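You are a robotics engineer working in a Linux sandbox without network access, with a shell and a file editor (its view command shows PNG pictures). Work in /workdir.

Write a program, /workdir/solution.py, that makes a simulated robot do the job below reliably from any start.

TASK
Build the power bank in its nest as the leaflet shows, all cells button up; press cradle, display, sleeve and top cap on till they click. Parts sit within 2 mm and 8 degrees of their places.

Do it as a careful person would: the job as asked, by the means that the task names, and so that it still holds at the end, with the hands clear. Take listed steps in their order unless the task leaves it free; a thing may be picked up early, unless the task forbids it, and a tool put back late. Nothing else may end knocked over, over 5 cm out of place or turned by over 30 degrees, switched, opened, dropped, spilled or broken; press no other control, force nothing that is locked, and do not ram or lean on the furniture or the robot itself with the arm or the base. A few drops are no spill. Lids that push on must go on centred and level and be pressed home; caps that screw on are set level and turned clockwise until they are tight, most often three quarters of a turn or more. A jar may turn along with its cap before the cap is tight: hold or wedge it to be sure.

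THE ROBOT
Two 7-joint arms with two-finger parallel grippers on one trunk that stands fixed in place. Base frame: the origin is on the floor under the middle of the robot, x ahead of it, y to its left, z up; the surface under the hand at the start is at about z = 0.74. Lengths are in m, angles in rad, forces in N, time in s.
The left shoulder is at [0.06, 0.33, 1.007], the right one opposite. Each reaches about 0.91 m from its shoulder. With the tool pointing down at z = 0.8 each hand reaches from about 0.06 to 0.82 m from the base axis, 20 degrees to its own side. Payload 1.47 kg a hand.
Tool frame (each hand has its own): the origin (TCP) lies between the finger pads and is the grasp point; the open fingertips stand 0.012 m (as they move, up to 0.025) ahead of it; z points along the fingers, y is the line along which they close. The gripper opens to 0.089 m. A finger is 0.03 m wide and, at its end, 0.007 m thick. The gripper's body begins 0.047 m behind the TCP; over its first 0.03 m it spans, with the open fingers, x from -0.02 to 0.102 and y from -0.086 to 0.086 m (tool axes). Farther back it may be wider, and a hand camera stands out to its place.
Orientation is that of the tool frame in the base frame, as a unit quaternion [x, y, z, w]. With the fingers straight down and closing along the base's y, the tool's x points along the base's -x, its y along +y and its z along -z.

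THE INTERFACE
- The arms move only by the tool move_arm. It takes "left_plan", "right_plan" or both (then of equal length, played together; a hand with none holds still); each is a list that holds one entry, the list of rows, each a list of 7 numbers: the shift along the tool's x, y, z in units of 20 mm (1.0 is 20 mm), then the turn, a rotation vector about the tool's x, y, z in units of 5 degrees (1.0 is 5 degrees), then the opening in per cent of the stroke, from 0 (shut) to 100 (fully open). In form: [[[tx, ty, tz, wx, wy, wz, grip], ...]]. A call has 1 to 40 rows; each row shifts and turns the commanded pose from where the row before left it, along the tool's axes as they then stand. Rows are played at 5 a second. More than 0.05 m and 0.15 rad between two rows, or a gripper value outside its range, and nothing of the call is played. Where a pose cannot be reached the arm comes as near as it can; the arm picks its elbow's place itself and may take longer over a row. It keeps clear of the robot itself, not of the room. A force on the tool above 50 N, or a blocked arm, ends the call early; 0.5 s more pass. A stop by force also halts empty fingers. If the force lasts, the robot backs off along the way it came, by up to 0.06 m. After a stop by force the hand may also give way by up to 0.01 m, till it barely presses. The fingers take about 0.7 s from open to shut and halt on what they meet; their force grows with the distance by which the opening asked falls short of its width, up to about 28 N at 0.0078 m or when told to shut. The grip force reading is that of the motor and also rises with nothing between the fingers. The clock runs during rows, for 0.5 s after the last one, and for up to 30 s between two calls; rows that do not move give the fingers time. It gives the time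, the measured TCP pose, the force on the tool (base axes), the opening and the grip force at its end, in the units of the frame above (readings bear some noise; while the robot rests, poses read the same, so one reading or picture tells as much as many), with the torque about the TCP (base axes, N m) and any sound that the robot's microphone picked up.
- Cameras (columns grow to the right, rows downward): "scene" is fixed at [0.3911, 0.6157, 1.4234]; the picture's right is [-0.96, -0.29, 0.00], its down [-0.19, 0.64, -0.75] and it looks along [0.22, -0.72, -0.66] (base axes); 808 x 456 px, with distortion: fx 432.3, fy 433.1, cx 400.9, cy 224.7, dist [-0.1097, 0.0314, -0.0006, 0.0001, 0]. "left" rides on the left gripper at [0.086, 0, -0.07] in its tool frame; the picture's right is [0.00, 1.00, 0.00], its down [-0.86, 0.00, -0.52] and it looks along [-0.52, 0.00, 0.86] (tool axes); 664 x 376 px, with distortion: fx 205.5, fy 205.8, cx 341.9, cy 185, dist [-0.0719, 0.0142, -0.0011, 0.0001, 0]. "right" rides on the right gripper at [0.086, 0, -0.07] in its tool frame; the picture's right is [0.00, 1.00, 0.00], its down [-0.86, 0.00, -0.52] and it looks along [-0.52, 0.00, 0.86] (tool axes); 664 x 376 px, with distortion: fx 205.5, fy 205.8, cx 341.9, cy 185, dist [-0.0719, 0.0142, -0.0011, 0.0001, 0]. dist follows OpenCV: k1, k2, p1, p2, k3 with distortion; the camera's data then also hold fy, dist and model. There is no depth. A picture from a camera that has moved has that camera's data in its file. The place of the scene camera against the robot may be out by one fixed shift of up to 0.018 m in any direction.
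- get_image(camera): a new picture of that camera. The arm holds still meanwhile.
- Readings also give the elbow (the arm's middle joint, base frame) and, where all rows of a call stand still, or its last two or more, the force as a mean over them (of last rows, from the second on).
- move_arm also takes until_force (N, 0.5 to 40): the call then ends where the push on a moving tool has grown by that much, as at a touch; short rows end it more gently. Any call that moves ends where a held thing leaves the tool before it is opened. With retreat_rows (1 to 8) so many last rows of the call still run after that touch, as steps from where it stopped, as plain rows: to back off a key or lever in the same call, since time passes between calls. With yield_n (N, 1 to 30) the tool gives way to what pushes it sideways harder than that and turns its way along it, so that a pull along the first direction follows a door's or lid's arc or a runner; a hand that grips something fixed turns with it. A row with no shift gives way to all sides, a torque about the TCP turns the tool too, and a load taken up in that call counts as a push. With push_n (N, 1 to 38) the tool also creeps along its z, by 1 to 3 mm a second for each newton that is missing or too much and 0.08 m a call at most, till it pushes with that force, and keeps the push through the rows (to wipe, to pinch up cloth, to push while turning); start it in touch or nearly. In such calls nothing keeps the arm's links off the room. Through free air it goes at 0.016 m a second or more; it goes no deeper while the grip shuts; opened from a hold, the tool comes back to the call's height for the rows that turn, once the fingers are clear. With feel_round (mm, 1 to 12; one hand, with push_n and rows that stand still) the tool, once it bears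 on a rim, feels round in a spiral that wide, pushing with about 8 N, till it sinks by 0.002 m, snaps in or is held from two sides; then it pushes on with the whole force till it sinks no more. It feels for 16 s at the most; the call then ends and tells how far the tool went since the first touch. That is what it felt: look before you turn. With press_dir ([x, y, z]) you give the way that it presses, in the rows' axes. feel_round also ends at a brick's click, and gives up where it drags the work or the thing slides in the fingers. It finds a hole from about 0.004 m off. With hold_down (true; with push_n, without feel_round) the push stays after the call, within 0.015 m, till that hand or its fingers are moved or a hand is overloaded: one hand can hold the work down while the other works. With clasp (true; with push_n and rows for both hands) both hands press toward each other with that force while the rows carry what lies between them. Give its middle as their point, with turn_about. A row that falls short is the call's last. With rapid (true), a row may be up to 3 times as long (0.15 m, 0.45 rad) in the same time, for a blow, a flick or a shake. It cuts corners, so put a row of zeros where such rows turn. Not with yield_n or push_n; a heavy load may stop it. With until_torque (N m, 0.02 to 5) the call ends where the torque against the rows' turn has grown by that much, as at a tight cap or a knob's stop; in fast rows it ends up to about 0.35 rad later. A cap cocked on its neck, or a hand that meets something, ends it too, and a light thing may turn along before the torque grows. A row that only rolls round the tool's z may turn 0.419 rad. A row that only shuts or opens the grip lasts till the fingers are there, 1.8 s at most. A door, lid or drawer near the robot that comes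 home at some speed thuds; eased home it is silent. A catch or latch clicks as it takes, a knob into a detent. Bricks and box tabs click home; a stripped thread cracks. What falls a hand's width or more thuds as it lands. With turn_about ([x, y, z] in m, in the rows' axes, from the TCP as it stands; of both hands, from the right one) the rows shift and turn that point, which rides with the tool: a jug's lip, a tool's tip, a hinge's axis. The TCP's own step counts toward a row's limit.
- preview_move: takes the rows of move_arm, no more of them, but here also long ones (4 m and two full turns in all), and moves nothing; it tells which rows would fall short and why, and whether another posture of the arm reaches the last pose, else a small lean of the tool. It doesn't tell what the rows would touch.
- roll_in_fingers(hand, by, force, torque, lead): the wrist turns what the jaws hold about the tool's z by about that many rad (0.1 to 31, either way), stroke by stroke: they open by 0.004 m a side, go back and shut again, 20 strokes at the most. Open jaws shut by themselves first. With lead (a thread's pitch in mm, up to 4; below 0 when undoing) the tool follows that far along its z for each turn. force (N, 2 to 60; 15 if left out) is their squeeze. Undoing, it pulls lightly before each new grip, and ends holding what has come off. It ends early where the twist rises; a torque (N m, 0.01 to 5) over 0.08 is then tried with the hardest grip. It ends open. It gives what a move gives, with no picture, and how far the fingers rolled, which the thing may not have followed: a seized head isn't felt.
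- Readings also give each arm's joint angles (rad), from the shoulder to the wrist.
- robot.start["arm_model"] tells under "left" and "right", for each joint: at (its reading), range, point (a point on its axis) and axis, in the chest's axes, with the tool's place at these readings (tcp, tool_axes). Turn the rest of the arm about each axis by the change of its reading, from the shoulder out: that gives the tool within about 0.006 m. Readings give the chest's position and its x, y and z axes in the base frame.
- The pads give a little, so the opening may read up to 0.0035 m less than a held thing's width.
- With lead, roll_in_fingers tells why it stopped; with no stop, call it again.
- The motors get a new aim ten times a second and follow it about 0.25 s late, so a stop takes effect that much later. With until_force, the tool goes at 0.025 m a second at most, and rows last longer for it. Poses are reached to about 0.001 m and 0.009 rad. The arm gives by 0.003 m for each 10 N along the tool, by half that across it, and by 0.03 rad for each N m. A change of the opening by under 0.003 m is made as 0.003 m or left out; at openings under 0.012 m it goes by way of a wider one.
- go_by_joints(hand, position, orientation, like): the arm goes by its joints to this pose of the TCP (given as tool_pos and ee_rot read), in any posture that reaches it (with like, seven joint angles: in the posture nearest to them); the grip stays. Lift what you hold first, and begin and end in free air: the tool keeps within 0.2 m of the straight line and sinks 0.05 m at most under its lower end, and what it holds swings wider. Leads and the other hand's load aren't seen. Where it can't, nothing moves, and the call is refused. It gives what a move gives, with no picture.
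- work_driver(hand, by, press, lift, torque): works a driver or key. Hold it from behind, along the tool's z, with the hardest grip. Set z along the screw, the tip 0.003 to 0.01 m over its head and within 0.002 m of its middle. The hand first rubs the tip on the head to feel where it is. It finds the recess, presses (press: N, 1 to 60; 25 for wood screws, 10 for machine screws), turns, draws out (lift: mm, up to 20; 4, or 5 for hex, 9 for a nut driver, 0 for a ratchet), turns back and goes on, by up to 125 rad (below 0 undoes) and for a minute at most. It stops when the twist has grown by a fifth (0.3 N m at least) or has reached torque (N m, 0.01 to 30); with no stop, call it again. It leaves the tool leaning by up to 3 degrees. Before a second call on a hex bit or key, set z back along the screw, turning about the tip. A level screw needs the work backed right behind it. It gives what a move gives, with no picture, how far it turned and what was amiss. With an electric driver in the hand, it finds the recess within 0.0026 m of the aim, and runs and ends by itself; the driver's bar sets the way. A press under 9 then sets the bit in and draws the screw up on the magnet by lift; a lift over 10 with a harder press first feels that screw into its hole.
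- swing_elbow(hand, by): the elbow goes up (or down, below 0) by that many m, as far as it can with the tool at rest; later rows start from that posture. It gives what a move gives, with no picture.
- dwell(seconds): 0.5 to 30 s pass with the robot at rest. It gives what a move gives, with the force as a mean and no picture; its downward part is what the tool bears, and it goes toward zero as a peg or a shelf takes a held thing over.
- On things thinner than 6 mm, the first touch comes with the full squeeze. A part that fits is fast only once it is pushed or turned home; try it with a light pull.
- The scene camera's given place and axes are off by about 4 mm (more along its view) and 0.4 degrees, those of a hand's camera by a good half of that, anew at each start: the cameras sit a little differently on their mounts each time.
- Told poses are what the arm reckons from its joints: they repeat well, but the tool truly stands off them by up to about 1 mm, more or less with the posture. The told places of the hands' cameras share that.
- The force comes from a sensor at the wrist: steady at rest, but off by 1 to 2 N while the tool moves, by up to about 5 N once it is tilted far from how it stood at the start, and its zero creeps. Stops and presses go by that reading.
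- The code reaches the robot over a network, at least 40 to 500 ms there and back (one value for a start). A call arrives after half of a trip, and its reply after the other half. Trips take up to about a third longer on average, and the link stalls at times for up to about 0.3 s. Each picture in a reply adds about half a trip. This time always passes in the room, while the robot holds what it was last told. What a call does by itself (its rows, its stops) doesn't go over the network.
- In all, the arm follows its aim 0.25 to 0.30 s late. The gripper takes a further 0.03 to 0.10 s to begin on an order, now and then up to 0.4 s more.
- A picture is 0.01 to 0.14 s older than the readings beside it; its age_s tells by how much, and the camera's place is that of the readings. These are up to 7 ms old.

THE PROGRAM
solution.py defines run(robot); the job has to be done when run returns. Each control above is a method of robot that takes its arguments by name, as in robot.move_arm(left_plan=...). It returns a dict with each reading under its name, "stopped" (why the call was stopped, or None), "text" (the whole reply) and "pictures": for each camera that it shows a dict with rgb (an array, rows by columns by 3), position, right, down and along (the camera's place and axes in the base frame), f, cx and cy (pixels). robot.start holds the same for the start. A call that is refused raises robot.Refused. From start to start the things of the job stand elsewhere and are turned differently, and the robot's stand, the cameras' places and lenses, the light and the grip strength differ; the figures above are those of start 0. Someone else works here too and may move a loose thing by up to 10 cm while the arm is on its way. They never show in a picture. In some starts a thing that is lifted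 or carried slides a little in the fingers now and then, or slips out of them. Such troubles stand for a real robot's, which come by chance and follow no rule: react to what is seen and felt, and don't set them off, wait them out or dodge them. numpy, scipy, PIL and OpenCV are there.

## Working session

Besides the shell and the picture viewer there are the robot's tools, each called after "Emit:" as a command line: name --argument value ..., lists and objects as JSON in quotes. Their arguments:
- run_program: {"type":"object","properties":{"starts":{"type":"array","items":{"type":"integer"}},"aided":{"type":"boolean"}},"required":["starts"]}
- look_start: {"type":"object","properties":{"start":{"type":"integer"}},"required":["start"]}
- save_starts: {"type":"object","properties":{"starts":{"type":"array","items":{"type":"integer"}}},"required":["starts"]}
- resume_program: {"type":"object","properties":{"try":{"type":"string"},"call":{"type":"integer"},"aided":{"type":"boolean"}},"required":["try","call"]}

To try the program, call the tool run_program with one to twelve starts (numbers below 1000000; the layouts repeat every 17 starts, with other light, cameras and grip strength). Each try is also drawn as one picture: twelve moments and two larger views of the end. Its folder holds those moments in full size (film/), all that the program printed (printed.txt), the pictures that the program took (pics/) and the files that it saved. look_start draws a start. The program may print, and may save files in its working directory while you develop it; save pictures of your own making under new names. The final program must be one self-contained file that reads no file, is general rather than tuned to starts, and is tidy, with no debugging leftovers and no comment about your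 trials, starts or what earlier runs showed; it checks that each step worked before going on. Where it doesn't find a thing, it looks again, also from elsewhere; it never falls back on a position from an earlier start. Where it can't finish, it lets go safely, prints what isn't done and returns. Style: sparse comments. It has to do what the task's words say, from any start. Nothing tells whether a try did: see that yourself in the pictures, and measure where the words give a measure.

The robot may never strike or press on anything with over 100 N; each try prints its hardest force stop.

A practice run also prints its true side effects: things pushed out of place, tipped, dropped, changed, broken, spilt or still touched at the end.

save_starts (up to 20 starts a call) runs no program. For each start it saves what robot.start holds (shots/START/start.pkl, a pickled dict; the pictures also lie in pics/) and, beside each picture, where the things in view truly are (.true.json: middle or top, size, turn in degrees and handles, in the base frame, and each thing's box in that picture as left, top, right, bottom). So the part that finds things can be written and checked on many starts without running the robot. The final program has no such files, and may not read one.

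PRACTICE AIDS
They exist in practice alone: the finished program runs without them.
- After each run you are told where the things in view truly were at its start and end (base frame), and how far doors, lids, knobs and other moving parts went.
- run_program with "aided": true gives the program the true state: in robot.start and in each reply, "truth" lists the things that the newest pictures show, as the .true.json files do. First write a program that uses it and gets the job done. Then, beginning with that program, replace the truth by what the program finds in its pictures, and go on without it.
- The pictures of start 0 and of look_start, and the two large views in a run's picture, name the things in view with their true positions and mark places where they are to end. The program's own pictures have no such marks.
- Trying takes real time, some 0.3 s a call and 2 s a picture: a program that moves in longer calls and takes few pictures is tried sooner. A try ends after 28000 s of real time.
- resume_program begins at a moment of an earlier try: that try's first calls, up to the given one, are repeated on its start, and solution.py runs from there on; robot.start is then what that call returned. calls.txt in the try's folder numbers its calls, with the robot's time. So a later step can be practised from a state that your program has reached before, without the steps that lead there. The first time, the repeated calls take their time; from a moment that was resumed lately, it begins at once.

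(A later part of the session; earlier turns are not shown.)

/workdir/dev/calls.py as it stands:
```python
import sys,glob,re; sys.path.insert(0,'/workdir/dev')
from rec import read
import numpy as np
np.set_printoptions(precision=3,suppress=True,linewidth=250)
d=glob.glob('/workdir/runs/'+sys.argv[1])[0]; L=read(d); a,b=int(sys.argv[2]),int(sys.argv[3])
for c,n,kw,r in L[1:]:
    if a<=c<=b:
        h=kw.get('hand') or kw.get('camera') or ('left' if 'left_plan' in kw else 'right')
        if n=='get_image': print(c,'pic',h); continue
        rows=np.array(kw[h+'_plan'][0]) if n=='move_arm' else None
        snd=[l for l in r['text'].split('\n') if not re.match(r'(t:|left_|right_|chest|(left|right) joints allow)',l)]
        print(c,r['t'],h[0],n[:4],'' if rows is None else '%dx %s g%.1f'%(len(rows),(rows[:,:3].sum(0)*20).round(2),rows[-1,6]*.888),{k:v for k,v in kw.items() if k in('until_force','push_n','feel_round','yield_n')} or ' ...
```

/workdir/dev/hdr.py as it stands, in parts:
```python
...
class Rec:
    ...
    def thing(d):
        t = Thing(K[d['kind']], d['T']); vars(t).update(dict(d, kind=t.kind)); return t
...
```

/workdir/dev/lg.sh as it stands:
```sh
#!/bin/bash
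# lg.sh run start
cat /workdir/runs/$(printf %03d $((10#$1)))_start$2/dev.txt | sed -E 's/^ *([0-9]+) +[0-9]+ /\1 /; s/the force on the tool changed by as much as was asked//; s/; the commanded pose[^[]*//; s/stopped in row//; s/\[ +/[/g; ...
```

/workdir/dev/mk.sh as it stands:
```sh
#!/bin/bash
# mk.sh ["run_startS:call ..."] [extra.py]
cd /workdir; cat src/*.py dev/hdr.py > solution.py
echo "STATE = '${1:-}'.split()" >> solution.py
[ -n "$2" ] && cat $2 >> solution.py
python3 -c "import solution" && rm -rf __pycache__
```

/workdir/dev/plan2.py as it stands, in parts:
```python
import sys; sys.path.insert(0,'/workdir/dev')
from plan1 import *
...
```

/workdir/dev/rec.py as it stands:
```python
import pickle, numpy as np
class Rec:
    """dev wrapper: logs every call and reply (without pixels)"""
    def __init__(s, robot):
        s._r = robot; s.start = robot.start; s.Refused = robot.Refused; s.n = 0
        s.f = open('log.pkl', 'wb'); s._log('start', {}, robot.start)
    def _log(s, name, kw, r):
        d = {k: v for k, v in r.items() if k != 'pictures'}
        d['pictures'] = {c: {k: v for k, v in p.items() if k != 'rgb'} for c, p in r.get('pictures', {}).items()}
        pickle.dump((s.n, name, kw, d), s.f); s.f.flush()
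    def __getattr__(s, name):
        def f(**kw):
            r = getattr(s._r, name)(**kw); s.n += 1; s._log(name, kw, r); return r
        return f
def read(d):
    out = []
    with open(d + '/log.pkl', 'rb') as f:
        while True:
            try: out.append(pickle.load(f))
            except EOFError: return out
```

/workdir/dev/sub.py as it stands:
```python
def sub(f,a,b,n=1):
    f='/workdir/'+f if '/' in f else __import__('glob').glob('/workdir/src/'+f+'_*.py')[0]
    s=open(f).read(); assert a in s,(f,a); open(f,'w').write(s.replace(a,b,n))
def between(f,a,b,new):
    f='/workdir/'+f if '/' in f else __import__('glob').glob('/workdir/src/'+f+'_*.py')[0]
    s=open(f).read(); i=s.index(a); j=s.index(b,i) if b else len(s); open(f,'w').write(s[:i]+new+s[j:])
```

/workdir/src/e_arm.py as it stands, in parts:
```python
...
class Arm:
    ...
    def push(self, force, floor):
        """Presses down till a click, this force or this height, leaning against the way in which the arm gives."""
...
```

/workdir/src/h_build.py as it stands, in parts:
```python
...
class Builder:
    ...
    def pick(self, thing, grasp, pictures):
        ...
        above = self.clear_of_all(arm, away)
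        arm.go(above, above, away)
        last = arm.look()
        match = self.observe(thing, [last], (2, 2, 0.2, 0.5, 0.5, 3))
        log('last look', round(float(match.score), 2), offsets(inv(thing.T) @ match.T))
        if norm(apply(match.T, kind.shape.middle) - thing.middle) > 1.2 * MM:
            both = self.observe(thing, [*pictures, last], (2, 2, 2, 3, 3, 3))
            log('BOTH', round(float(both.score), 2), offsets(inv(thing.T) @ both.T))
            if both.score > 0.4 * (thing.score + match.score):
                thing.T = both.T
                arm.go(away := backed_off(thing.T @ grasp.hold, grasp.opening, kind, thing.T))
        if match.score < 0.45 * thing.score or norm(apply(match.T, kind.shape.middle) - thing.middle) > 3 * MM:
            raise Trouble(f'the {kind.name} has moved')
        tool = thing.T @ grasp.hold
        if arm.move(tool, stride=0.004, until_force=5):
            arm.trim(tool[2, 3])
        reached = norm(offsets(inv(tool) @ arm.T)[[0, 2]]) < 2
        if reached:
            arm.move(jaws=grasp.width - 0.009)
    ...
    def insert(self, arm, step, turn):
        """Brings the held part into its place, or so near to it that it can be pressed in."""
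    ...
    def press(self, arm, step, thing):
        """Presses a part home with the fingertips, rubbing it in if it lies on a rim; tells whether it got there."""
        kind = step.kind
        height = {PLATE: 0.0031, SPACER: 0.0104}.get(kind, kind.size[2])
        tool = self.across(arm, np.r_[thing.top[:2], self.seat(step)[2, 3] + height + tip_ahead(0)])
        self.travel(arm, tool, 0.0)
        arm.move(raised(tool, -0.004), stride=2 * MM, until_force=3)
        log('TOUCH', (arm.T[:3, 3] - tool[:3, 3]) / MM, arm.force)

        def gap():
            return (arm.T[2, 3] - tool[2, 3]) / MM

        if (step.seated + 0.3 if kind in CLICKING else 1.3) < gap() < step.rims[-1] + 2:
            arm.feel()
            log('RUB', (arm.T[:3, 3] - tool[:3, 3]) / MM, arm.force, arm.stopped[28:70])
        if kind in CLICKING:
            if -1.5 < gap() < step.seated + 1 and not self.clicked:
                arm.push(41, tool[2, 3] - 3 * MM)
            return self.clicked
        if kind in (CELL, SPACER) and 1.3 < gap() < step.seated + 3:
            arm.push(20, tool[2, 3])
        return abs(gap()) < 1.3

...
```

```bash
cd /workdir; W=130 dev/lg.sh 23 15 | grep -v "^[0-9]* push" 
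```

```text
351 == STEP 16 sleeve cpu 0
351 grasp right direct 0.9 [-0. 0. 85.05] 0 47
354 sight sleeve 0.53 [0.06 -0.7 -0.1 -0. 0. -0.31] [555.79 -219.27 786.55] 0.0 1
356 last look 0.61 [-0.56 -0.14 -0.14 -0.15 0.3 0.01]
358 gripped 46.7 [-0.32 0.31 -0.29] [-0.3 -1.1 1.]
363 in hand sleeve [0.53 0.51 0.52 0.49] [0.05 0.03 0.1 -0.05 0.27 -0.09]
363 track spacer 0.48 [-0.42 -0.21 0.01 0.17] [-0.21 0.04 0.12]
365 in hand sleeve [0.53 0.5 0.53 0.51] SLID [-0.75 -0.05 -0.01 0. 1.04 -0.02]
366 lower [0.4 -0.22 67.93] [-0.3 -0.6 1.2]
367 FEEL [2.9 -2.02 27.73] [-0.6 -0.2 0.7] ): it sank and bears again, or is held fro
368 lower [0.1 0.1 27.73] [-0.6 -0.4 1.]
369 FEEL [-0.9 -0.2 -0.17] [-0.6 0.1 0.6] ): it sank and bears again, or is held fro
392 DEEP 46.7 [0. -0.6 0.4]
397 in hand sleeve [0.55 0.53 0.52 0.5] [-0.9 -0.25 0.32 -0.69 0.44 0.49]
399 set down [-0.42 -0.14 -0.09] [-0.3 -0.6 0.7]
400 == STEP 16 sleeve cpu 5
400 grasp right STAGE 18.1 [-14.94 0. -10.54] 45 47
405 sight sleeve 0.74 [0.03 -0.16 0.07 0. 0. -0.89] [556.6 -219.28 786.58] 180.0 2
407 last look 0.66 [-0.75 0.15 0.06 -0.12 0.05 -0.1]
409 gripped 46.7 [-0.2 0.54 -0.09] [-0.8 -0.5 1.9]
414 in hand sleeve [0.66 0.64 0.64 0.61] [0.09 0.33 -0.29 -0.06 0.08 -0.46]
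416 set down [-0.32 -0.48 -0.01] [-0.3 -0.7 0.8]
417 == STEP 16 sleeve cpu 10
417 grasp left STAGE 19.4 [41.33 0. 78.07] 45 47
424 sight sleeve 0.67 [-0.1 0.07 -0.44 -0.61 -0. 0.] [564.33 -72.53 789.2] 90.0 2
426 last look 0.69 [-0.13 -0.69 0.02 -0.6 0.11 0.85]
428 gripped 46.7 [0.59 -0.05 0.2] [-0.8 -0.1 0.]
433 in hand sleeve [0.53 0.5 0.5 0.48] [-0.42 -0.28 -0.17 0.01 0.67 -0.24]
435 set down [-0.22 -0.3 -0.16] [-1. -0.1 0.3]
436 == STEP 16 sleeve cpu 12
436 grasp left direct 0.7 [-0. 0. 85.05] 0 47
440 sight sleeve 0.58 [0.9 -0.24 -0.22 0. 0. 0.12] [646.67 211.33 786.44] 0.0 1
442 last look 0.63 [0.38 0.07 0.08 0.07 0.1 0.08]
447 gripped 46.7 [0.27 -0.1 0.8] [-1.1 -0.1 0.2]
452 in hand sleeve [0.57 0.54 0.55 0.52] [-0.18 0.01 0.14 -0.01 0.29 -0.12]
452 track spacer 0.44 [-0.56 -0.92 0.01 -0.19] [-0.76 -0.89 -0.07]
454 in hand sleeve [0.6 0.57 0.58 0.55] [-0.07 -0.05 0.03 -0.21 0.05 -0.1]
455 lower [0.65 0.15 11.04] [-0.6 -1. -0.5]
456 FEEL [1.35 0.55 1.34] [-0.2 -0.8 3.4] 
459 >>> heard: snap
461 == STEP 17 top cap cpu 14
461 grasp left direct 1.3 [-0. 0. 29.05] 0 47
466 sight top cap 0.61 [0.8 0.49 1.73 0.27 -0.97 -0.01] [460.3 -116.94 753.87] 1.0 2
468 last look 0.48 [2.13 0.02 -0.08 0.31 0.68 -0.63]
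468 BOTH 0.57 [-0.65 -0.06 -1.46 0.1 -0.46 -0.06]
469 TROUBLE the top cap has moved
496 == STEP 17 top cap cpu 19
496 grasp left direct 1.3 [-0. 0. 29.05] 0 47
503 sight top cap 0.6 [0.86 0.07 1.59 -0.11 -1.04 -0.04] [460.34 -116.96 753.73] 1.1 2
505 last look 0.49 [0. 0.04 -0.32 0.14 -0.82 -0.07]
507 gripped 46.7 [-0.06 -0.18 0.09] [-0.9 -0.2 0.1]
512 in hand top cap [0.56 0.53 0.59 0.57] SLID [-0.89 -0.02 1.68 0.03 0.29 0.09]
512 track spacer 0.42 [-0.26 0.83 0.01 -0.83] [-1.02 -0.06 -0.89]
514 in hand top cap [0.58 0.55 0.55 0.46] [-0.22 -0.01 0.07 -0.07 0.09 -0.02]
515 lower [0.57 -0.07 1.84] [-0.7 0. 0.4]
519 >>> heard: snap
523 END cpu 22
```

```bash
cd /workdir; cat > /tmp/e4.py <<'E'
import sys; sys.path.insert(0,'/workdir/dev')
from sub import *
sub('h',"""            if both.score > 0.4 * (thing.score + match.score):
                thing.T = both.T
""","""            if both.score > 0.4 * (thing.score + max(match.score, 0.7 * thing.score)):
                thing.T, match = both.T, both
""")
sub('h',"arm.push(41,","arm.push(38,",2)
E
python3 /tmp/e4.py; dev/mk.sh "017_start5:324"; grep push runs/023_start15/dev.txt | sed -n 1,16p | cut -c1-120
```

```text
 370   598   push [571.4   64.1    2.73] 0.6 [-0.7 -0.1  5.1] 0 
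 371   599   push [571.2   64.1    2.63] 0.6 [-2.  -0.9 10.7] 0 
 372   600   push [571.2   64.1    2.63] 0.6 [-1.5 -0.3 13.6] 0 
 373   601   push [570.9   64.2    2.53] 0.8 [-0.3 -0.4 18.1] 0 
 374   602   push [571.    64.2    2.43] 0.7 [-0.7 -0.3 22.5] 0 
 380   613   push [569.8   65.9    5.95] 0.3 [-1.1 -1.5  5.9] 0 
 381   614   push [569.7   65.9    5.95] 0.3 [ 0.3 -0.9  9.4] 0 
 382   614   push [569.7   65.9    5.95] 0.3 [-0.3 -0.7 14.4] 0 
 383   615   push [569.7   66.     5.85] 0.2 [-1.2 -0.7 18.8] 0 
 384   616   push [569.7   66.     5.85] 0.3 [-2.4 -2.2 24.6] 0 
 385   617   push [569.6   66.     4.75] 0.4 [-0.8 -0.9 27.1] 0 
 386   618   push [569.6   66.     4.25] 0.5 [-0.3 -0.3 30.5] 0 
 387   618   push [569.7   65.8    4.05] 0.5 [-2.1 -2.3 36. ] 0 
 388   619   push [569.7   65.8    4.05] 0.5 [-0.4 -0.9 40.2] 0 
 389   620   push [570.3   65.9    2.65] 0.3 [-0.4 -0.7  0.8] 0 stopped in row 1 (right hand): the force on the tool pas
 457   753   push [569.77  65.67   4.14] 0.3 [-0.4 -0.2  7.9] 0 
```

Emit:
resume_program --try "017_start5" --call 324 --aided true

```text
start 5: the program ran to its end; ended at 769 s after 158 calls; force stops 0; side effects: none; picture: runs/024_start5/film.png
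truly, at the start (base frame, m): contact plate middle [0.495, 0.145, 0.755], turned -90.0 degrees; lithium cell middle [0.629, 0.067, 0.778], turned -111.0 degrees; lithium cell middle [0.655, 0.01, 0.778], turned 27.0 degrees; lithium cell middle [0.578, -0.192, 0.778], turned 16.0 degrees; lithium cell middle [0.595, -0.284, 0.778], turned 51.0 degrees; lithium cell middle [0.621, -0.038, 0.778], turned -157.0 degrees; lithium cell middle [0.721, 0.029, 0.778], turned 168.0 degrees; lithium cell middle [0.734, -0.133, 0.778], turned -132.0 degrees; lithium cell middle [0.701, -0.251, 0.778], turned -141.0 degrees; cell spacer middle [0.654, 0.119, 0.756], turned -8.0 degrees; contact bar middle [0.485, 0.27, 0.758], turned -90.0 degrees; contact bar middle [0.53, 0.27, 0.758], turned -90.0 degrees; charging board middle [0.6, 0.27, 0.76], turned -90.0 degrees; cell cradle middle [0.57, 0.145, 0.76], turned -90.0 degrees; charge display middle [0.724, 0.284, 0.751], turned 171.0 degrees; metal sleeve middle [0.446, -0.134, 0.769], turned -14.0 degrees
truly, at the end (base frame, m): cell spacer middle [0.57, 0.015, 0.825], turned -91.0 degrees; charging board middle [0.57, 0.015, 0.837], turned -91.0 degrees; charge display middle [0.57, 0.009, 0.838], turned 89.0 degrees; metal sleeve middle [0.57, 0.015, 0.797], turned 89.0 degrees; top cap middle [0.57, 0.015, 0.841], turned -91.0 degrees
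the power bank is built
```

```bash
cd /workdir; W=110 dev/lg.sh 24 5 | grep -E "REFUSED|TROUBLE|FEEL|lower|snap|DEEP|grasp|BOTH|STUCK"; python3 dev/calls.py 024_start5 12 18 j | cut -c1-170
```

```text
324 grasp left STAGE 43.4 [42.9 5.69 93.34] 45 2
337 >>> REFUSED go_by_joints it found no way there; nothing moved
344 grasp left direct 1.6 [-0.52 0. 84.97] 10 47
361 lower [0.35 -0.91 68.55] [0. -0.2 0.3]
362 FEEL [-0.35 -0.61 -0.25] [0. -0.5 6.4] 
381 DEEP 46.9 [0.2 0.4 2.]
389 grasp left STAGE 42.4 [42.9 -8.59 -11.44] 45 2
410 grasp right STAGE 42.7 [-42.9 -8.34 95.99] 45 2
419 BOTH 0.77 [-0.83 1.28 -0.69 -0.29 1.33 2.41]
430 grasp right direct 0.9 [-0. 0. 85.05] 0 47
445 lower [0.63 -0.66 0.9] [-0.4 -0.6 0.6]
448 >>> heard: snap
450 grasp left direct 1.0 [-0. 0. 29.05] 0 47
472 lower [0.52 -0.42 1.68] [0. -0.1 0.8]
477 >>> heard: snap
```

```bash
cd /workdir; cp -r src dev/src_v4; dev/mk.sh
```

```text
(no output)
```

Emit:
run_program --starts '[17,18,19,20,21,23,24,25,26,28,31,33]' --aided true

```text
start 17: the program ran to its end; ended at 930 s after 565 calls; force stops 0; side effects: none; picture: runs/025_start17/film.png
truly, at the start (base frame, m): contact plate middle [0.545, 0.095, 0.755], turned -90.0 degrees; lithium cell middle [0.636, -0.116, 0.778], turned -35.0 degrees; lithium cell middle [0.765, -0.083, 0.778], turned 90.0 degrees; lithium cell middle [0.702, -0.06, 0.778], turned 75.0 degrees; lithium cell middle [0.727, -0.321, 0.778], turned -96.0 degrees; lithium cell middle [0.611, -0.195, 0.778], turned 100.0 degrees; lithium cell middle [0.675, -0.224, 0.778], turned -164.0 degrees; lithium cell middle [0.777, -0.048, 0.778], turned -34.0 degrees; lithium cell middle [0.688, -0.343, 0.778], turned 12.0 degrees; cell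 spacer middle [0.702, 0.056, 0.756], turned 105.0 degrees; contact bar middle [0.535, 0.22, 0.758], turned -90.0 degrees; contact bar middle [0.58, 0.22, 0.758], turned -90.0 degrees; charging board middle [0.65, 0.22, 0.76], turned -90.0 degrees; power button cap middle [0.786, 0.185, 0.751], turned -137.0 degrees; cell cradle middle [0.62, 0.095, 0.76], turned -90.0 degrees; charge display middle [0.626, 0.318, 0.745], turned 22.0 degrees
truly, at the end (base frame, m): lithium cell middle [0.609, -0.066, 0.791], turned -90.0 degrees; lithium cell middle [0.63, -0.066, 0.791], turned 113.0 degrees; cell spacer middle [0.619, -0.035, 0.825], turned 90.0 degrees; charging board middle [0.619, -0.035, 0.837], turned -90.0 degrees; cell cradle middle [0.62, -0.035, 0.77], turned -90.0 degrees; charge display middle [0.62, -0.041, 0.838], turned 90.0 degrees; metal sleeve middle [0.62, -0.035, 0.797], turned -90.0 degrees; top cap middle [0.62, -0.035, 0.841], turned -90.0 degrees
the cradle is not to be seen in the nest; looking again
the power bank is built

start 18: the program ran to its end; ended at 1161 s after 690 calls; force stops 0; side effects: none; picture: runs/025_start18/film.png
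truly, at the start (base frame, m): contact plate middle [0.495, 0.145, 0.755], turned -90.0 degrees; lithium cell middle [0.621, -0.125, 0.778], turned 166.0 degrees; lithium cell middle [0.732, 0.035, 0.778], turned -178.0 degrees; lithium cell middle [0.568, -0.186, 0.778], turned -28.0 degrees; lithium cell middle [0.73, -0.246, 0.778], turned 179.0 degrees; lithium cell middle [0.729, -0.12, 0.778], turned 6.0 degrees; lithium cell middle [0.621, -0.05, 0.778], turned 30.0 degrees; lithium cell middle [0.61, -0.183, 0.778], turned 136.0 degrees; lithium cell middle [0.685, -0.253, 0.778], turned 19.0 degrees; cell spacer middle [0.671, 0.054, 0.756], turned -61.0 degrees; contact bar middle [0.485, 0.27, 0.758], turned -90.0 degrees; contact bar middle [0.53, 0.27, 0.758], turned -90.0 degrees; charging board middle [0.6, 0.27, 0.76], turned -90.0 degrees; power button cap middle [0.733, 0.192, 0.751], turned 35.0 degrees; cell cradle middle [0.65, 0.159, 0.76], turned 111.0 degrees; charge display middle [0.652, 0.362, 0.749], turned -114.0 degrees
truly, at the end (base frame, m): lithium cell middle [0.581, 0.046, 0.791], turned 160.0 degrees; lithium cell middle [0.56, 0.025, 0.791], turned -135.0 degrees; lithium cell middle [0.56, -0.016, 0.791], turned -90.0 degrees; lithium cell middle [0.581, -0.016, 0.791], turned 135.0 degrees; lithium cell middle [0.56, 0.046, 0.791], turned 30.0 degrees; lithium cell middle [0.56, 0.005, 0.791], turned -134.0 degrees; cell spacer middle [0.571, 0.015, 0.825], turned -90.0 degrees; charging board middle [0.571, 0.015, 0.837], turned -90.0 degrees; power button cap middle [0.571, -0.013, 0.838], turned 41.0 degrees; cell cradle middle [0.57, 0.015, 0.77], turned 90.0 degrees; charge display middle [0.571, 0.009, 0.838],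 turned 91.0 degrees; metal sleeve middle [0.549, -0.267, 0.787], turned 1.0 degrees; top cap middle [0.452, -0.1, 0.752], turned -135.0 degrees
the cell slipped out of the fingers; looking again
the sleeve slipped out of the fingers; looking again
the sleeve cannot be taken hold of; looking again
the sleeve cannot be taken hold of; looking again
the sleeve cannot be taken hold of; looking again
the sleeve cannot be taken hold of; looking again
the sleeve cannot be taken hold of; looking again
the sleeve cannot be taken hold of; looking again
the sleeve cannot be taken hold of; looking again
not done: sleeve, top cap

start 19: the program ran to its end; ended at 811 s after 501 calls; force stops 0; side effects: none; picture: runs/025_start19/film.png
truly, at the start (base frame, m): contact plate middle [0.495, 0.145, 0.755], turned -90.0 degrees; lithium cell middle [0.692, -0.018, 0.778], turned 59.0 degrees; lithium cell middle [0.638, -0.025, 0.778], turned -165.0 degrees; lithium cell middle [0.739, 0.033, 0.778], turned 79.0 degrees; lithium cell middle [0.655, -0.304, 0.778], turned 73.0 degrees; lithium cell middle [0.652, 0.022, 0.778], turned -6.0 degrees; lithium cell middle [0.578, -0.098, 0.778], turned -131.0 degrees; lithium cell middle [0.564, -0.142, 0.778], turned -80.0 degrees; lithium cell middle [0.698, -0.239, 0.778], turned -132.0 degrees; cell spacer middle [0.682, 0.112, 0.756], turned -171.0 degrees; contact bar middle [0.485, 0.27, 0.758], turned -90.0 degrees; contact bar middle [0.53, 0.27, 0.758], turned -90.0 degrees; charging board middle [0.6, 0.27, 0.76], turned -90.0 degrees; power button cap middle [0.7, 0.188, 0.751], turned -147.0 degrees; cell cradle middle [0.57, 0.145, 0.76], turned -90.0 degrees; charge display middle [0.555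, 0.347, 0.751], turned -56.0 degrees
truly, at the end (base frame, m): cell spacer middle [0.57, 0.015, 0.825], turned 91.0 degrees; charging board middle [0.57, 0.015, 0.837], turned -89.0 degrees; charge display middle [0.57, 0.009, 0.838], turned -89.0 degrees; metal sleeve middle [0.57, 0.015, 0.797], turned -89.0 degrees; top cap middle [0.57, 0.015, 0.841], turned -89.0 degrees
the display was missed; looking again
the sleeve was missed; looking again
the power bank is built

start 20: the program ran to its end; ended at 903 s after 562 calls; force stops 0; side effects: none; picture: runs/025_start20/film.png
truly, at the start (base frame, m): contact plate middle [0.495, 0.095, 0.755], turned -90.0 degrees; lithium cell middle [0.571, 0.04, 0.778], turned -30.0 degrees; lithium cell middle [0.548, 0.088, 0.778], turned -88.0 degrees; lithium cell middle [0.699, 0.077, 0.778], turned -116.0 degrees; lithium cell middle [0.622, -0.334, 0.778], turned 42.0 degrees; lithium cell middle [0.69, 0.004, 0.778], turned 117.0 degrees; lithium cell middle [0.564, -0.166, 0.778], turned 149.0 degrees; lithium cell middle [0.614, -0.187, 0.778], turned 80.0 degrees; lithium cell middle [0.581, -0.42, 0.749], turned 177.0 degrees; cell spacer middle [0.65, 0.095, 0.756], turned -90.0 degrees; contact bar middle [0.485, 0.22, 0.758], turned -90.0 degrees; contact bar middle [0.53, 0.22, 0.758], turned -90.0 degrees; charging board middle [0.6, 0.22, 0.76], turned -90.0 degrees; cell cradle middle [0.68, -0.083, 0.76], turned 179.0 degrees; charge display middle [0.718, 0.318, 0.745], turned 83.0 degrees; metal sleeve middle [0.45, -0.187, 0.769], turned -139.0 degrees
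truly, at the end (base frame, m): lithium cell middle [0.559, -0.066, 0.791], turned 135.0 degrees; lithium cell middle [0.58, -0.066, 0.791], turned -21.0 degrees; cell spacer middle [0.57, -0.035, 0.825], turned -89.0 degrees; contact bar middle [0.559, -0.035, 0.828], turned -89.0 degrees; contact bar middle [0.58, -0.035, 0.828], turned -90.0 degrees; charging board middle [0.569, -0.035, 0.837], turned -89.0 degrees; power button cap middle [0.57, -0.063, 0.838], turned 12.0 degrees; cell cradle middle [0.57, -0.035, 0.77], turned -90.0 degrees; charge display middle [0.569, -0.041, 0.838], turned -89.0 degrees; metal sleeve middle [0.57, -0.035, 0.797], turned -90.0 degrees; top cap middle [0.57, -0.035, 0.841], turned -90.0 degrees
the power bank is built

start 21: the program ran to its end; ended at 784 s after 450 calls; force stops 0; side effects: none; picture: runs/025_start21/film.png
truly, at the start (base frame, m): contact plate middle [0.545, 0.045, 0.755], turned -90.0 degrees; lithium cell middle [0.775, -0.095, 0.778], turned 146.0 degrees; lithium cell middle [0.761, -0.001, 0.778], turned -5.0 degrees; lithium cell middle [0.786, -0.193, 0.778], turned -55.0 degrees; lithium cell middle [0.692, -0.359, 0.778], turned 8.0 degrees; lithium cell middle [0.753, -0.134, 0.778], turned 126.0 degrees; lithium cell middle [0.623, -0.222, 0.778], turned 160.0 degrees; lithium cell middle [0.718, -0.127, 0.778], turned 13.0 degrees; lithium cell middle [0.606, -0.321, 0.778], turned -102.0 degrees; cell spacer middle [0.747, 0.129, 0.756], turned -40.0 degrees; contact bar middle [0.535, 0.17, 0.758], turned -90.0 degrees; contact bar middle [0.58, 0.17, 0.758], turned -90.0 degrees; charging board middle [0.65, 0.17, 0.76], turned -90.0 degrees; power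 button cap middle [0.688, -0.081, 0.751], turned 153.0 degrees; cell cradle middle [0.642, 0.059, 0.76], turned 158.0 degrees; charge display middle [0.646, 0.236, 0.751], turned 112.0 degrees
truly, at the end (base frame, m): lithium cell middle [0.63, -0.074, 0.791], turned -74.0 degrees; lithium cell middle [0.63, -0.095, 0.791], turned 41.0 degrees; lithium cell middle [0.631, -0.115, 0.791], turned -48.0 degrees; lithium cell middle [0.63, -0.054, 0.791], turned 113.0 degrees; cell spacer middle [0.62, -0.084, 0.825], turned -90.0 degrees; contact bar middle [0.63, -0.084, 0.828], turned -90.0 degrees; charging board middle [0.62, -0.085, 0.837], turned -90.0 degrees; power button cap middle [0.62, -0.114, 0.838], turned 65.0 degrees; cell cradle middle [0.62, -0.085, 0.77], turned 90.0 degrees; charge display middle [0.62, -0.091, 0.838], turned 91.0 degrees; metal sleeve middle [0.62, -0.085, 0.797], turned -90.0 degrees; top cap middle [0.62, -0.085, 0.841], turned -90.0 degrees
the power bank is built

start 23: the program ran to its end; ended at 1595 s after 962 calls; force stops 0; side effects: none; picture: runs/025_start23/film.png
truly, at the start (base frame, m): contact plate middle [0.495, 0.195, 0.755], turned -90.0 degrees; lithium cell middle [0.698, 0.216, 0.778], turned -67.0 degrees; lithium cell middle [0.715, 0.063, 0.778], turned -131.0 degrees; lithium cell middle [0.59, -0.033, 0.778], turned 87.0 degrees; lithium cell middle [0.614, -0.232, 0.778], turned -31.0 degrees; lithium cell middle [0.677, 0.022, 0.778], turned 168.0 degrees; lithium cell middle [0.723, -0.009, 0.778], turned -115.0 degrees; lithium cell middle [0.578, -0.08, 0.778], turned 115.0 degrees; lithium cell middle [0.658, -0.255, 0.778], turned 108.0 degrees; cell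 spacer middle [0.651, 0.136, 0.756], turned 93.0 degrees; contact bar middle [0.485, 0.32, 0.758], turned -90.0 degrees; contact bar middle [0.53, 0.32, 0.758], turned -90.0 degrees; charging board middle [0.6, 0.32, 0.76], turned -90.0 degrees; cell cradle middle [0.57, 0.195, 0.76], turned -90.0 degrees; charge display middle [0.651, 0.319, 0.751], turned -166.0 degrees; metal sleeve middle [0.445, 0.039, 0.769], turned 170.0 degrees
truly, at the end (base frame, m): cell spacer middle [0.57, 0.064, 0.825], turned 90.0 degrees; charging board middle [0.571, 0.065, 0.838], turned -90.0 degrees; charge display middle [0.571, 0.059, 0.838], turned 90.0 degrees; metal sleeve middle [0.571, 0.065, 0.797], turned -90.0 degrees; top cap middle [0.571, 0.065, 0.841], turned -90.0 degrees; power bank base middle [0.571, 0.065, 0.755], turned -90.0 degrees
the cell slipped out of the fingers; looking again
the contact bar slipped out of the fingers; looking again
the contact bar was missed; looking again
the contact bar was missed; looking again
the contact bar was missed; looking again
the contact bar was missed; looking again
the contact bar was missed; looking again
the contact bar was missed; looking again
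the charging board is not home; looking again
the charging board is not home; looking again
the top cap was missed; looking again
the power bank is built

start 24: the program ran to its end; ended at 1072 s after 618 calls; force stops 0; side effects: none; picture: runs/025_start24/film.png
truly, at the start (base frame, m): contact plate middle [0.495, 0.195, 0.755], turned -90.0 degrees; lithium cell middle [0.682, 0.147, 0.778], turned -170.0 degrees; lithium cell middle [0.608, -0.038, 0.778], turned 54.0 degrees; lithium cell middle [0.589, -0.134, 0.778], turned 159.0 degrees; lithium cell middle [0.584, -0.18, 0.778], turned 116.0 degrees; lithium cell middle [0.7, 0.183, 0.778], turned 116.0 degrees; lithium cell middle [0.737, -0.041, 0.778], turned -132.0 degrees; lithium cell middle [0.619, -0.009, 0.778], turned 18.0 degrees; lithium cell middle [0.719, -0.256, 0.778], turned 4.0 degrees; cell spacer middle [0.613, 0.215, 0.756], turned -32.0 degrees; contact bar middle [0.485, 0.32, 0.758], turned -90.0 degrees; contact bar middle [0.53, 0.32, 0.758], turned -90.0 degrees; charging board middle [0.6, 0.32, 0.76], turned -90.0 degrees; power button cap middle [0.617, 0.107, 0.751], turned -55.0 degrees; cell cradle middle [0.696, 0.073, 0.76], turned 7.0 degrees; charge display middle [0.641, 0.4, 0.751], turned -166.0 degrees
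truly, at the end (base frame, m): cell spacer middle [0.57, 0.066, 0.825], turned -90.0 degrees; charging board middle [0.569, 0.066, 0.837], turned -90.0 degrees; charge display middle [0.569, 0.06, 0.838], turned 90.0 degrees; metal sleeve middle [0.57, 0.066, 0.797], turned -90.0 degrees; top cap middle [0.57, 0.066, 0.841], turned -90.0 degrees; power bank base middle [0.57, 0.066, 0.755], turned -90.0 degrees
the sleeve was missed; looking again
the sleeve was missed; looking again
the power bank is built

start 25: the program ran to its end; ended at 706 s after 419 calls; force stops 0; side effects: none; picture: runs/025_start25/film.png
truly, at the start (base frame, m): contact plate middle [0.545, 0.095, 0.755], turned -90.0 degrees; lithium cell middle [0.786, -0.137, 0.778], turned 116.0 degrees; lithium cell middle [0.789, -0.183, 0.778], turned -142.0 degrees; lithium cell middle [0.644, -0.201, 0.778], turned -144.0 degrees; lithium cell middle [0.7, -0.261, 0.778], turned -90.0 degrees; lithium cell middle [0.632, -0.158, 0.778], turned 171.0 degrees; lithium cell middle [0.709, -0.096, 0.778], turned 75.0 degrees; lithium cell middle [0.775, -0.038, 0.778], turned -56.0 degrees; lithium cell middle [0.663, -0.362, 0.778], turned 7.0 degrees; cell spacer middle [0.738, 0.039, 0.756], turned 45.0 degrees; contact bar middle [0.535, 0.22, 0.758], turned -90.0 degrees; contact bar middle [0.58, 0.22, 0.758], turned -90.0 degrees; charging board middle [0.65, 0.22, 0.76], turned -90.0 degrees; power button cap middle [0.646, -0.103, 0.751], turned -88.0 degrees; cell cradle middle [0.644, 0.074, 0.76], turned 70.0 degrees; charge display middle [0.759, 0.29, 0.751], turned 44.0 degrees
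truly, at the end (base frame, m): lithium cell middle [0.61, -0.065, 0.791], turned 45.0 degrees; lithium cell middle [0.63, -0.065, 0.791], turned 45.0 degrees; cell spacer middle [0.62, -0.035, 0.825], turned 90.0 degrees; contact bar middle [0.61, -0.035, 0.828], turned -90.0 degrees; contact bar middle [0.63, -0.035, 0.828], turned -90.0 degrees; charging board middle [0.62, -0.035, 0.837], turned -90.0 degrees; power button cap middle [0.621, -0.064, 0.838], turned -88.0 degrees; cell cradle middle [0.62, -0.035, 0.77], turned 90.0 degrees; charge display middle [0.62, -0.041, 0.838], turned -90.0 degrees; metal sleeve middle [0.62, -0.035, 0.797], turned -90.0 degrees; top cap middle [0.62, -0.035, 0.841], turned -90.0 degrees
the power bank is built

start 26: the program ran to its end; ended at 796 s after 537 calls; force stops 0; side effects: none; picture: runs/025_start26/film.png
truly, at the start (base frame, m): contact plate middle [0.495, 0.095, 0.755], turned -90.0 degrees; lithium cell middle [0.602, -0.176, 0.778], turned 123.0 degrees; lithium cell middle [0.566, -0.253, 0.778], turned -76.0 degrees; lithium cell middle [0.654, -0.034, 0.778], turned 113.0 degrees; lithium cell middle [0.596, -0.291, 0.778], turned 165.0 degrees; lithium cell middle [0.717, 0.073, 0.778], turned 141.0 degrees; lithium cell middle [0.626, -0.246, 0.778], turned -157.0 degrees; lithium cell middle [0.7, -0.027, 0.778], turned -41.0 degrees; lithium cell middle [0.706, -0.338, 0.778], turned -69.0 degrees; cell spacer middle [0.654, 0.077, 0.756], turned 101.0 degrees; contact bar middle [0.485, 0.22, 0.758], turned -90.0 degrees; contact bar middle [0.53, 0.22, 0.758], turned -90.0 degrees; charging board middle [0.6, 0.22, 0.76], turned -90.0 degrees; power button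 cap middle [0.657, 0.0, 0.751], turned 58.0 degrees; cell cradle middle [0.549, 0.117, 0.76], turned -90.0 degrees; charge display middle [0.565, 0.31, 0.749], turned -136.0 degrees
truly, at the end (base frame, m): lithium cell middle [0.56, -0.025, 0.791], turned 162.0 degrees; lithium cell middle [0.56, -0.004, 0.791], turned 110.0 degrees; lithium cell middle [0.561, -0.065, 0.791], turned -161.0 degrees; lithium cell middle [0.56, -0.045, 0.791], turned -155.0 degrees; lithium cell middle [0.58, -0.004, 0.791], turned -89.0 degrees; cell spacer middle [0.57, -0.035, 0.825], turned 90.0 degrees; contact bar middle [0.485, 0.22, 0.758], turned -90.0 degrees; contact bar middle [0.531, 0.219, 0.758], turned -91.0 degrees; charging board middle [0.6, 0.22, 0.76], turned -90.0 degrees; cell cradle middle [0.57, -0.035, 0.77], turned -90.0 degrees; charge display middle [0.566, 0.31, 0.749], turned -136.0 degrees; metal sleeve middle [0.508, -0.149, 0.769], turned 2.0 degrees; top cap middle [0.535, -0.389, 0.751], turned -99.0 degrees
the contact bar slipped out of the fingers; looking again
the contact bar was missed; looking again
the contact bar was missed; looking again
the contact bar was missed; looking again
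the contact bar was missed; looking again
the contact bar was missed; looking again
the contact bar was missed; looking again
the contact bar was missed; looking again
not done: contact bar, contact bar, charging board, display, button, sleeve, top cap

start 28: the program ran to its end; ended at 1077 s after 693 calls; force stops 0; side effects: none; picture: runs/025_start28/film.png
truly, at the start (base frame, m): contact plate middle [0.495, 0.095, 0.755], turned -90.0 degrees; lithium cell middle [0.698, -0.074, 0.778], turned -65.0 degrees; lithium cell middle [0.67, -0.027, 0.778], turned 118.0 degrees; lithium cell middle [0.564, -0.251, 0.778], turned -117.0 degrees; lithium cell middle [0.642, -0.335, 0.778], turned 79.0 degrees; lithium cell middle [0.692, 0.016, 0.778], turned 20.0 degrees; lithium cell middle [0.643, -0.07, 0.778], turned -130.0 degrees; lithium cell middle [0.717, -0.03, 0.778], turned -160.0 degrees; lithium cell middle [0.606, -0.32, 0.778], turned -101.0 degrees; cell spacer middle [0.69, 0.087, 0.756], turned 170.0 degrees; contact bar middle [0.485, 0.22, 0.758], turned -90.0 degrees; contact bar middle [0.53, 0.22, 0.758], turned -90.0 degrees; charging board middle [0.6, 0.22, 0.76], turned -90.0 degrees; power button cap middle [0.617, -0.009, 0.751], turned -63.0 degrees; cell cradle middle [0.589, 0.123, 0.76], turned 108.0 degrees; charge display middle [0.704, 0.222, 0.751], turned 148.0 degrees
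truly, at the end (base frame, m): lithium cell middle [0.581, -0.004, 0.791], turned 120.0 degrees; lithium cell middle [0.56, -0.025, 0.791], turned 68.0 degrees; lithium cell middle [0.56, -0.004, 0.791], turned -115.0 degrees; lithium cell middle [0.56, -0.045, 0.791], turned 159.0 degrees; lithium cell middle [0.56, -0.065, 0.791], turned 0.0 degrees; cell spacer middle [0.57, -0.035, 0.825], turned 90.0 degrees; contact bar middle [0.56, -0.035, 0.828], turned -90.0 degrees; charging board middle [0.571, -0.035, 0.838], turned -90.0 degrees; power button cap middle [0.571, -0.065, 0.838], turned -153.0 degrees; cell cradle middle [0.57, -0.035, 0.77], turned 90.0 degrees; charge display middle [0.571, -0.041, 0.838], turned 90.0 degrees; metal sleeve middle [0.587, 0.11, 0.787], turned 150.0 degrees; top cap middle [0.481, -0.263, 0.752], turned -19.0 degrees
the cell slipped out of the fingers; looking again
the sleeve was missed; looking again
the right arm was stopped: a pose is out of reach; looking again
the right arm was stopped: a pose is out of reach; looking again
the right arm was stopped: a pose is out of reach; looking again
the right arm was stopped: a pose is out of reach; looking again
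the right arm was stopped: a pose is out of reach; looking again
the right arm was stopped: a pose is out of reach; looking again
the right arm was stopped: a pose is out of reach; looking again
not done: sleeve, top cap

start 31: the program ran to its end; ended at 820 s after 440 calls; force stops 0; side effects: none; picture: runs/025_start31/film.png
truly, at the start (base frame, m): contact plate middle [0.495, 0.095, 0.755], turned -90.0 degrees; lithium cell middle [0.734, 0.079, 0.778], turned -127.0 degrees; lithium cell middle [0.725, -0.051, 0.778], turned 130.0 degrees; lithium cell middle [0.58, -0.126, 0.778], turned 54.0 degrees; lithium cell middle [0.7, -0.343, 0.778], turned -163.0 degrees; lithium cell middle [0.622, -0.258, 0.778], turned -154.0 degrees; lithium cell middle [0.718, -0.104, 0.778], turned 72.0 degrees; lithium cell middle [0.636, 0.022, 0.778], turned -157.0 degrees; lithium cell middle [0.754, -0.324, 0.772], turned 111.0 degrees; cell spacer middle [0.634, -0.055, 0.756], turned 89.0 degrees; contact bar middle [0.485, 0.22, 0.758], turned -90.0 degrees; contact bar middle [0.53, 0.22, 0.758], turned -90.0 degrees; charging board middle [0.6, 0.22, 0.76], turned -90.0 degrees; power button cap middle [0.581, 0.159, 0.751], turned -46.0 degrees; cell cradle middle [0.57, 0.095, 0.76], turned -90.0 degrees; charge display middle [0.579, 0.302, 0.751], turned -42.0 degrees
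truly, at the end (base frame, m): lithium cell middle [0.56, -0.066, 0.791], turned -112.0 degrees; lithium cell middle [0.581, -0.066, 0.791], turned 113.0 degrees; cell spacer middle [0.571, -0.035, 0.825], turned 90.0 degrees; charging board middle [0.571, -0.035, 0.837], turned -90.0 degrees; cell cradle middle [0.57, -0.035, 0.77], turned -90.0 degrees; charge display middle [0.571, -0.041, 0.838], turned -89.0 degrees; metal sleeve middle [0.57, -0.035, 0.797], turned -90.0 degrees; top cap middle [0.57, -0.035, 0.841], turned -90.0 degrees
the power bank is built

start 33: the program ran to its end; ended at 1060 s after 701 calls; force stops 0; side effects: none; picture: runs/025_start33/film.png
truly, at the start (base frame, m): contact plate middle [0.545, 0.195, 0.755], turned -90.0 degrees; lithium cell middle [0.746, 0.195, 0.778], turned -103.0 degrees; lithium cell middle [0.625, -0.087, 0.778], turned -12.0 degrees; lithium cell middle [0.778, 0.019, 0.778], turned -60.0 degrees; lithium cell middle [0.765, -0.252, 0.778], turned 154.0 degrees; lithium cell middle [0.731, 0.01, 0.778], turned -119.0 degrees; lithium cell middle [0.783, 0.107, 0.778], turned 99.0 degrees; lithium cell middle [0.615, -0.009, 0.778], turned -135.0 degrees; lithium cell middle [0.685, -0.257, 0.778], turned -172.0 degrees; cell spacer middle [0.709, 0.097, 0.756], turned 156.0 degrees; contact bar middle [0.535, 0.32, 0.758], turned -90.0 degrees; contact bar middle [0.58, 0.32, 0.758], turned -90.0 degrees; charging board middle [0.65, 0.32, 0.76], turned -90.0 degrees; power button cap middle [0.66, 0.19, 0.751], turned 173.0 degrees; cell cradle middle [0.62, 0.195, 0.76], turned -90.0 degrees; charge display middle [0.707, 0.4, 0.751], turned -37.0 degrees
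truly, at the end (base frame, m): lithium cell middle [0.611, 0.076, 0.791], turned 24.0 degrees; lithium cell middle [0.631, 0.096, 0.791], turned -69.0 degrees; lithium cell middle [0.61, 0.055, 0.791], turned -178.0 degrees; lithium cell middle [0.611, 0.096, 0.791], turned 180.0 degrees; lithium cell middle [0.61, 0.035, 0.791], turned -89.0 degrees; cell spacer middle [0.621, 0.065, 0.825], turned 90.0 degrees; charging board middle [0.621, 0.065, 0.837], turned -90.0 degrees; cell cradle middle [0.62, 0.065, 0.77], turned -90.0 degrees; charge display middle [0.621, 0.059, 0.838], turned -90.0 degrees; metal sleeve middle [0.541, -0.158, 0.787], turned -28.0 degrees; top cap middle [0.534, 0.04, 0.752], turned 62.0 degrees
the contact bar slipped out of the fingers; looking again
the charging board is not home; looking again
the left arm was stopped: a pose is out of reach; looking again
the sleeve slipped out of the fingers; looking again
the sleeve cannot be taken hold of; looking again
the sleeve cannot be taken hold of; looking again
the sleeve cannot be taken hold of; looking again
the sleeve cannot be taken hold of; looking again
the sleeve cannot be taken hold of; looking again
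the sleeve cannot be taken hold of; looking again
not done: sleeve, top cap
```

```bash
cd /workdir; for s in 26 23; do echo "== $s"; W=125 dev/lg.sh 25 $s | awk '/STEP 11/{p=1} p' | grep -vE "STEP|found|push" | head -$([ $s = 26 ] && echo 26 || echo 95); done
```

```text
== 26
256 grasp left direct 1.7 [-0. 0. 28.64] 0 2
259 sight contact bar 0.85 [-0.27 -1. 0.02 0. -0. -0.01] [530.24 219.87 758.01] 0.0 1
261 last look 0.68 [0.12 0.02 -0.02 -0.02 0.18 0.06]
263 gripped 1.9 [-0.26 -0.01 -0.14] [-0.2 0.4 0.3]
266 >>> heard: thud
266 TROUBLE the contact bar slipped out of the fingers
292 grasp left direct 1.8 [-0. 0. 28.64] 0 2
297 sight contact bar 0.84 [-0.45 -0.14 0.04 -0. 0. -0.16] [531.27 219.26 764.05] 0.1 1
299 last look 0.72 [0.28 0.24 -0. -0.01 0.04 -0.03]
301 gripped 0.0 [-0.5 0.02 0.21] [-0.2 0.6 0.]
302 TROUBLE the contact bar was missed
329 grasp left direct 1.8 [-0. 0. 28.64] 0 2
334 sight contact bar 0.85 [-0.45 -0.04 0.01 0. 0. -0.19] [531.13 219.1 764.24] 0.1 1
336 last look 0.72 [0.45 -0.12 -0.02 -0. 0.23 0.06]
341 gripped 0.0 [0.48 0.24 -0.39] [-0.3 0.2 -0.1]
342 TROUBLE the contact bar was missed
369 grasp left direct 1.8 [-0. 0. 28.64] 0 2
374 sight contact bar 0.85 [-0.61 -0.23 0.01 -0. 0. -0.18] [531.18 219.03 764.17] 0.1 1
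376 last look 0.72 [0.44 -0.06 -0.02 -0.01 0.2 0.11]
378 gripped 0.0 [0.49 -0.11 0.23] [-0.5 0.5 0.2]
379 TROUBLE the contact bar was missed
406 grasp left direct 1.8 [-0. 0. 28.64] 0 2
411 sight contact bar 0.84 [-0.58 -0.18 0.03 0. 0. -0.04] [531.25 219.02 764.11] 0.1 1
413 last look 0.73 [0.39 0.1 -0.01 -0.01 0.16 0.01]
418 gripped 0.0 [0.22 0.26 0.68] [-0.2 0.5 0.2]
419 TROUBLE the contact bar was missed
== 23
288 grasp left direct 1.6 [-0. 0. 28.64] 0 2
291 sight contact bar 0.88 [0.12 -0.47 -0.07 -0. 0. -0.08] [529.91 320.69 757.88] 0.0 1
293 last look 0.74 [0.71 -0.27 0.02 0.01 0.08 0.11]
295 gripped 2.0 [-0.29 0.2 -0.37] [0. 0.5 0.]
298 TROUBLE the contact bar slipped out of the fingers
324 grasp left direct 1.5 [-0. 0. 28.64] 0 2
329 sight contact bar 0.55 [0.36 -0.83 -0.01 0. 0. 1.07] [573.31 160.94 757.94] 0.0 1
331 last look 0.44 [-0.54 -0.47 -0.01 -0. 0.03 0.15]
333 gripped 0.0 [0.47 -0.16 -0.07] [-0.5 0.8 -0.1]
334 TROUBLE the contact bar was missed
361 missing ['contact bar']
393 grasp left direct 1.5 [-0. 0. 28.64] 0 2
396 sight contact bar 0.55 [-0.15 -0.72 -0.02 -0. 0. 0.7] [573.34 161.04 757.94] 0.0 1
398 last look 0.5 [-0.65 -0.32 -0.01 -0. 0.04 -0.18]
400 gripped 0.0 [0.25 0.16 -0.17] [-0.4 0.9 -0.2]
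401 TROUBLE the contact bar was missed
428 grasp left direct 1.5 [-0. 0. 28.64] 0 2
433 sight contact bar 0.55 [0.08 -0.64 -0.01 0. 0. 1.04] [573.19 160.83 757.94] 0.0 1
435 last look 0.42 [-0.56 0.88 -0.01 0. 0.03 0.61]
440 gripped 0.0 [0.33 0.12 0.43] [-0.2 0.7 -0.1]
441 TROUBLE the contact bar was missed
468 grasp left direct 1.5 [-0. 0. 28.64] 0 2
473 sight contact bar 0.55 [0.26 -0.93 -0.02 -0. 0. 1.06] [573.38 161.04 757.94] 0.0 1
475 last look 0.37 [-0.53 -0.69 -0.01 -0. 0.03 0.04]
477 gripped 0.0 [-0.33 -0.15 0.03] [-0.6 0.4 -0.1]
478 TROUBLE the contact bar was missed
505 grasp left direct 1.5 [-0. 0. 28.64] 0 2
510 sight contact bar 0.55 [-0.04 -0.52 -0.02 -0. 0. 1.16] [573.06 160.73 757.93] 0.0 1
512 last look 0.42 [-0.57 -0.57 -0.01 -0. 0.03 -0.34]
515 gripped 0.0 [0.17 -0.23 0.73] [-0.2 0.5 -0.4]
516 TROUBLE the contact bar was missed
543 grasp left direct 1.5 [-0. 0. 28.64] 0 2
548 sight contact bar 0.55 [-0.06 -0.74 -0.02 0. 0. 1.12] [573.34 160.86 757.93] 0.0 1
550 last look 0.45 [-0.53 -0.59 -0.01 -0. 0.03 0.]
553 gripped 0.0 [-0.11 -0.08 -0.07] [-0.2 0.7 -0.4]
554 TROUBLE the contact bar was missed
581 missing ['contact bar']
613 grasp left direct 1.7 [-4. 0. 28.64] 0 2
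616 sight contact bar 0.58 [0.28 -0.45 -0.01 -0. 0. 0.84] [573.03 161.18 753.83] 0.1 1
618 last look 0.46 [-0.2 -0.35 -0. 0. 0.02 -0.61]
623 gripped 1.5 [0.18 -0.38 -1.08] [0.7 1.5 1.4]
626 in hand contact bar [0.08 0.05 0.04 0.03] [0.02 -0. 0. 0. -0.01 -0.]
626 track spacer 0.54 [-0.01 0.14 -0.11 -0.26] [-0.15 -0.22 0.15]
628 in hand contact bar [0.31 0.28 0.3 0.27] [0.02 -0.1 0. 0.24 -0.01 -0.05]
629 lower [0.56 -0.23 3.48] [-0.2 0.8 0.1]
630 FEEL [0.46 -1.23 2.58] [-0.2 1.9 3.2] 
632 track spacer 0.48 [0.3 -0.33 -0.02 0.08] [0.15 -0.55 0.23]
632 inspect contact bar 0.31 [0.12 0.45 0.03 0.17 0.13 -0.06]
632 grasp left direct 1.6 [-0. 0. 28.64] 0 2
635 sight contact bar 0.87 [0.41 -0.8 -0.05 0. 0. 0.29] [484.94 320.7 757.9] 0.0 1
637 last look 0.75 [0.62 -0.28 0.02 -0. -0.01 0.06]
642 gripped 2.0 [0.51 0.03 -0.47] [0. 1. -0.2]
647 in hand contact bar [0.65 0.66 0.57 0.52] SWUNG [0.18 -0.03 0.01 0.1 2.89 -0.03]
647 track spacer 0.28 [0.07 2.2 -0.01 -0.39] [0.22 1.65 -0.16]
649 in hand contact bar [0.46 0.43 0.44 0.41] [-0.01 0.02 -0. -0. 0.02 0.]
650 lower [0.06 -0.03 7.41] [-0.4 0.8 0.]
651 FEEL [-0.14 -1.23 0.81] [-0.4 1.5 0.1] : it sank and bears again, or is held from
653 track spacer 0.39 [-0.09 -1.5 -0.02 0.69] [0.12 0.15 0.53]
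653 inspect contact bar 0.35 [-0.01 0.19 0.27 0.47 0.36 0.08]
653 grasp left direct 2.2 [-0. 0. 21.97] 0 37
656 sight charging board 0.43 [-0.02 0.34 -0. 0. -0. 0.28] [599.84 320.42 760.06] 0.0 1
658 last look 0.41 [-0.18 0.34 -0. 0.02 -0.03 0.09]
660 gripped 36.8 [0.04 0.13 0.17] [-0.2 1. -0.2]
665 in hand charging board [0.41 0.39 0.39 0.37] [-0.4 -0.04 -0.02 -0.05 0.19 -0.05]
665 track spacer 0.53 [0.57 -0.08 -0.06 0.11] [0.69 0.08 0.64]
667 in hand charging board [0.44 0.41 0.41 0.38] [0.04 0.02 -0.02 -0.07 0.06 -0.02]
668 lower [0.11 -0.11 1.85] [-0.4 1. -0.1]
669 FEEL [0.61 -0.81 1.95] [-0.1 2.1 3.2] 
672 in hand charging board [0.4 0.37 0.37 0.35] [0.01 -0.01 -0.01 -0.1 -0.03 -0.04]
672 track spacer 0.55 [-0.79 -0.43 -0.14 0.3] [-0.09 -0.37 0.95]
674 in hand charging board [0.41 0.38 0.38 0.36] [0.29 -0. -0.02 -0.12 -0.27 0.03]
675 lower [-0.05 -1. 2.68] [-0.1 1.4 0.4]
676 FEEL [1.95 1.2 2.08] [-2.4 0.5 4.] 
679 in hand charging board [0.41 0.39 0.39 0.37] [-0.34 -0.01 -0.01 0.02 0.18 -0.]
679 track spacer 0.52 [0.51 -0.1 -0.09 -0.96] [0.41 -0.46 -0.01]
681 in hand charging board [0.42 0.39 0.4 0.37] [0.08 0.04 -0.02 -0.05 0.1 -0.02]
682 lower [0.97 2.11 2.82] [-0.3 0.8 -0.4]
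683 FEEL [-0.73 1.01 0.22] [0.3 0.8 2.9] 
685 track spacer 0.47 [-0.1 1.02 0.01 0.67] [0.32 0.56 0.66]
685 inspect charging board 0.37 [0.32 -0.72 1.41 1.57 -0.95 -0.15]
687 track spacer 0.45 [0.25 0.16 0.01 0.84] [0.57 0.72 1.5]
687 inspect charging board 0.34 [0.33 -1.28 2.06 3.47 -0.61 -1.09]
687 TROUBLE the charging board is not home
716 track spacer 0.59 [-0.14 -1.09 -0.04 -0.87] [0.46 -0.37 0.63]
716 inspect charging board 0.41 [-0.02 -0.01 1.61 1.28 0.69 -0.45]
718 track spacer 0.52 [0.19 -0.25 -0.04 0.1] [0.65 -0.62 0.73]
718 inspect charging board 0.42 [-0.13 0.23 1.87 1.64 0.89 -0.62]
718 grasp left direct 1.2 [-0. 0. 20.27] 2 37
725 sight charging board 0.35 [0.4 0.76 0.8 2.42 -1.62 0.12] [570.05 64.81 840.24] 4.1 2
727 last look 0.33 [0.53 -0.83 0.01 -0.06 -0.15 -0.12]
732 gripped 36.8 [-0.3 0.47 0.67] [0.2 1.2 -0.5]
735 in hand charging board [0.33 0.31 0.32 0.29] [0.8 -0.07 0.13 -0.94 0.43 0.14]
735 track spacer 0.55 [-0.07 0.89 -0. -0.31] [0.57 0.27 0.42]
737 in hand charging board [0.39 0.36 0.37 0.35] [0.82 0.08 0.11 -0.75 -0.34 0.12]
738 lower [0.56 -0.02 5.06] [0.1 1.5 0.3]
```

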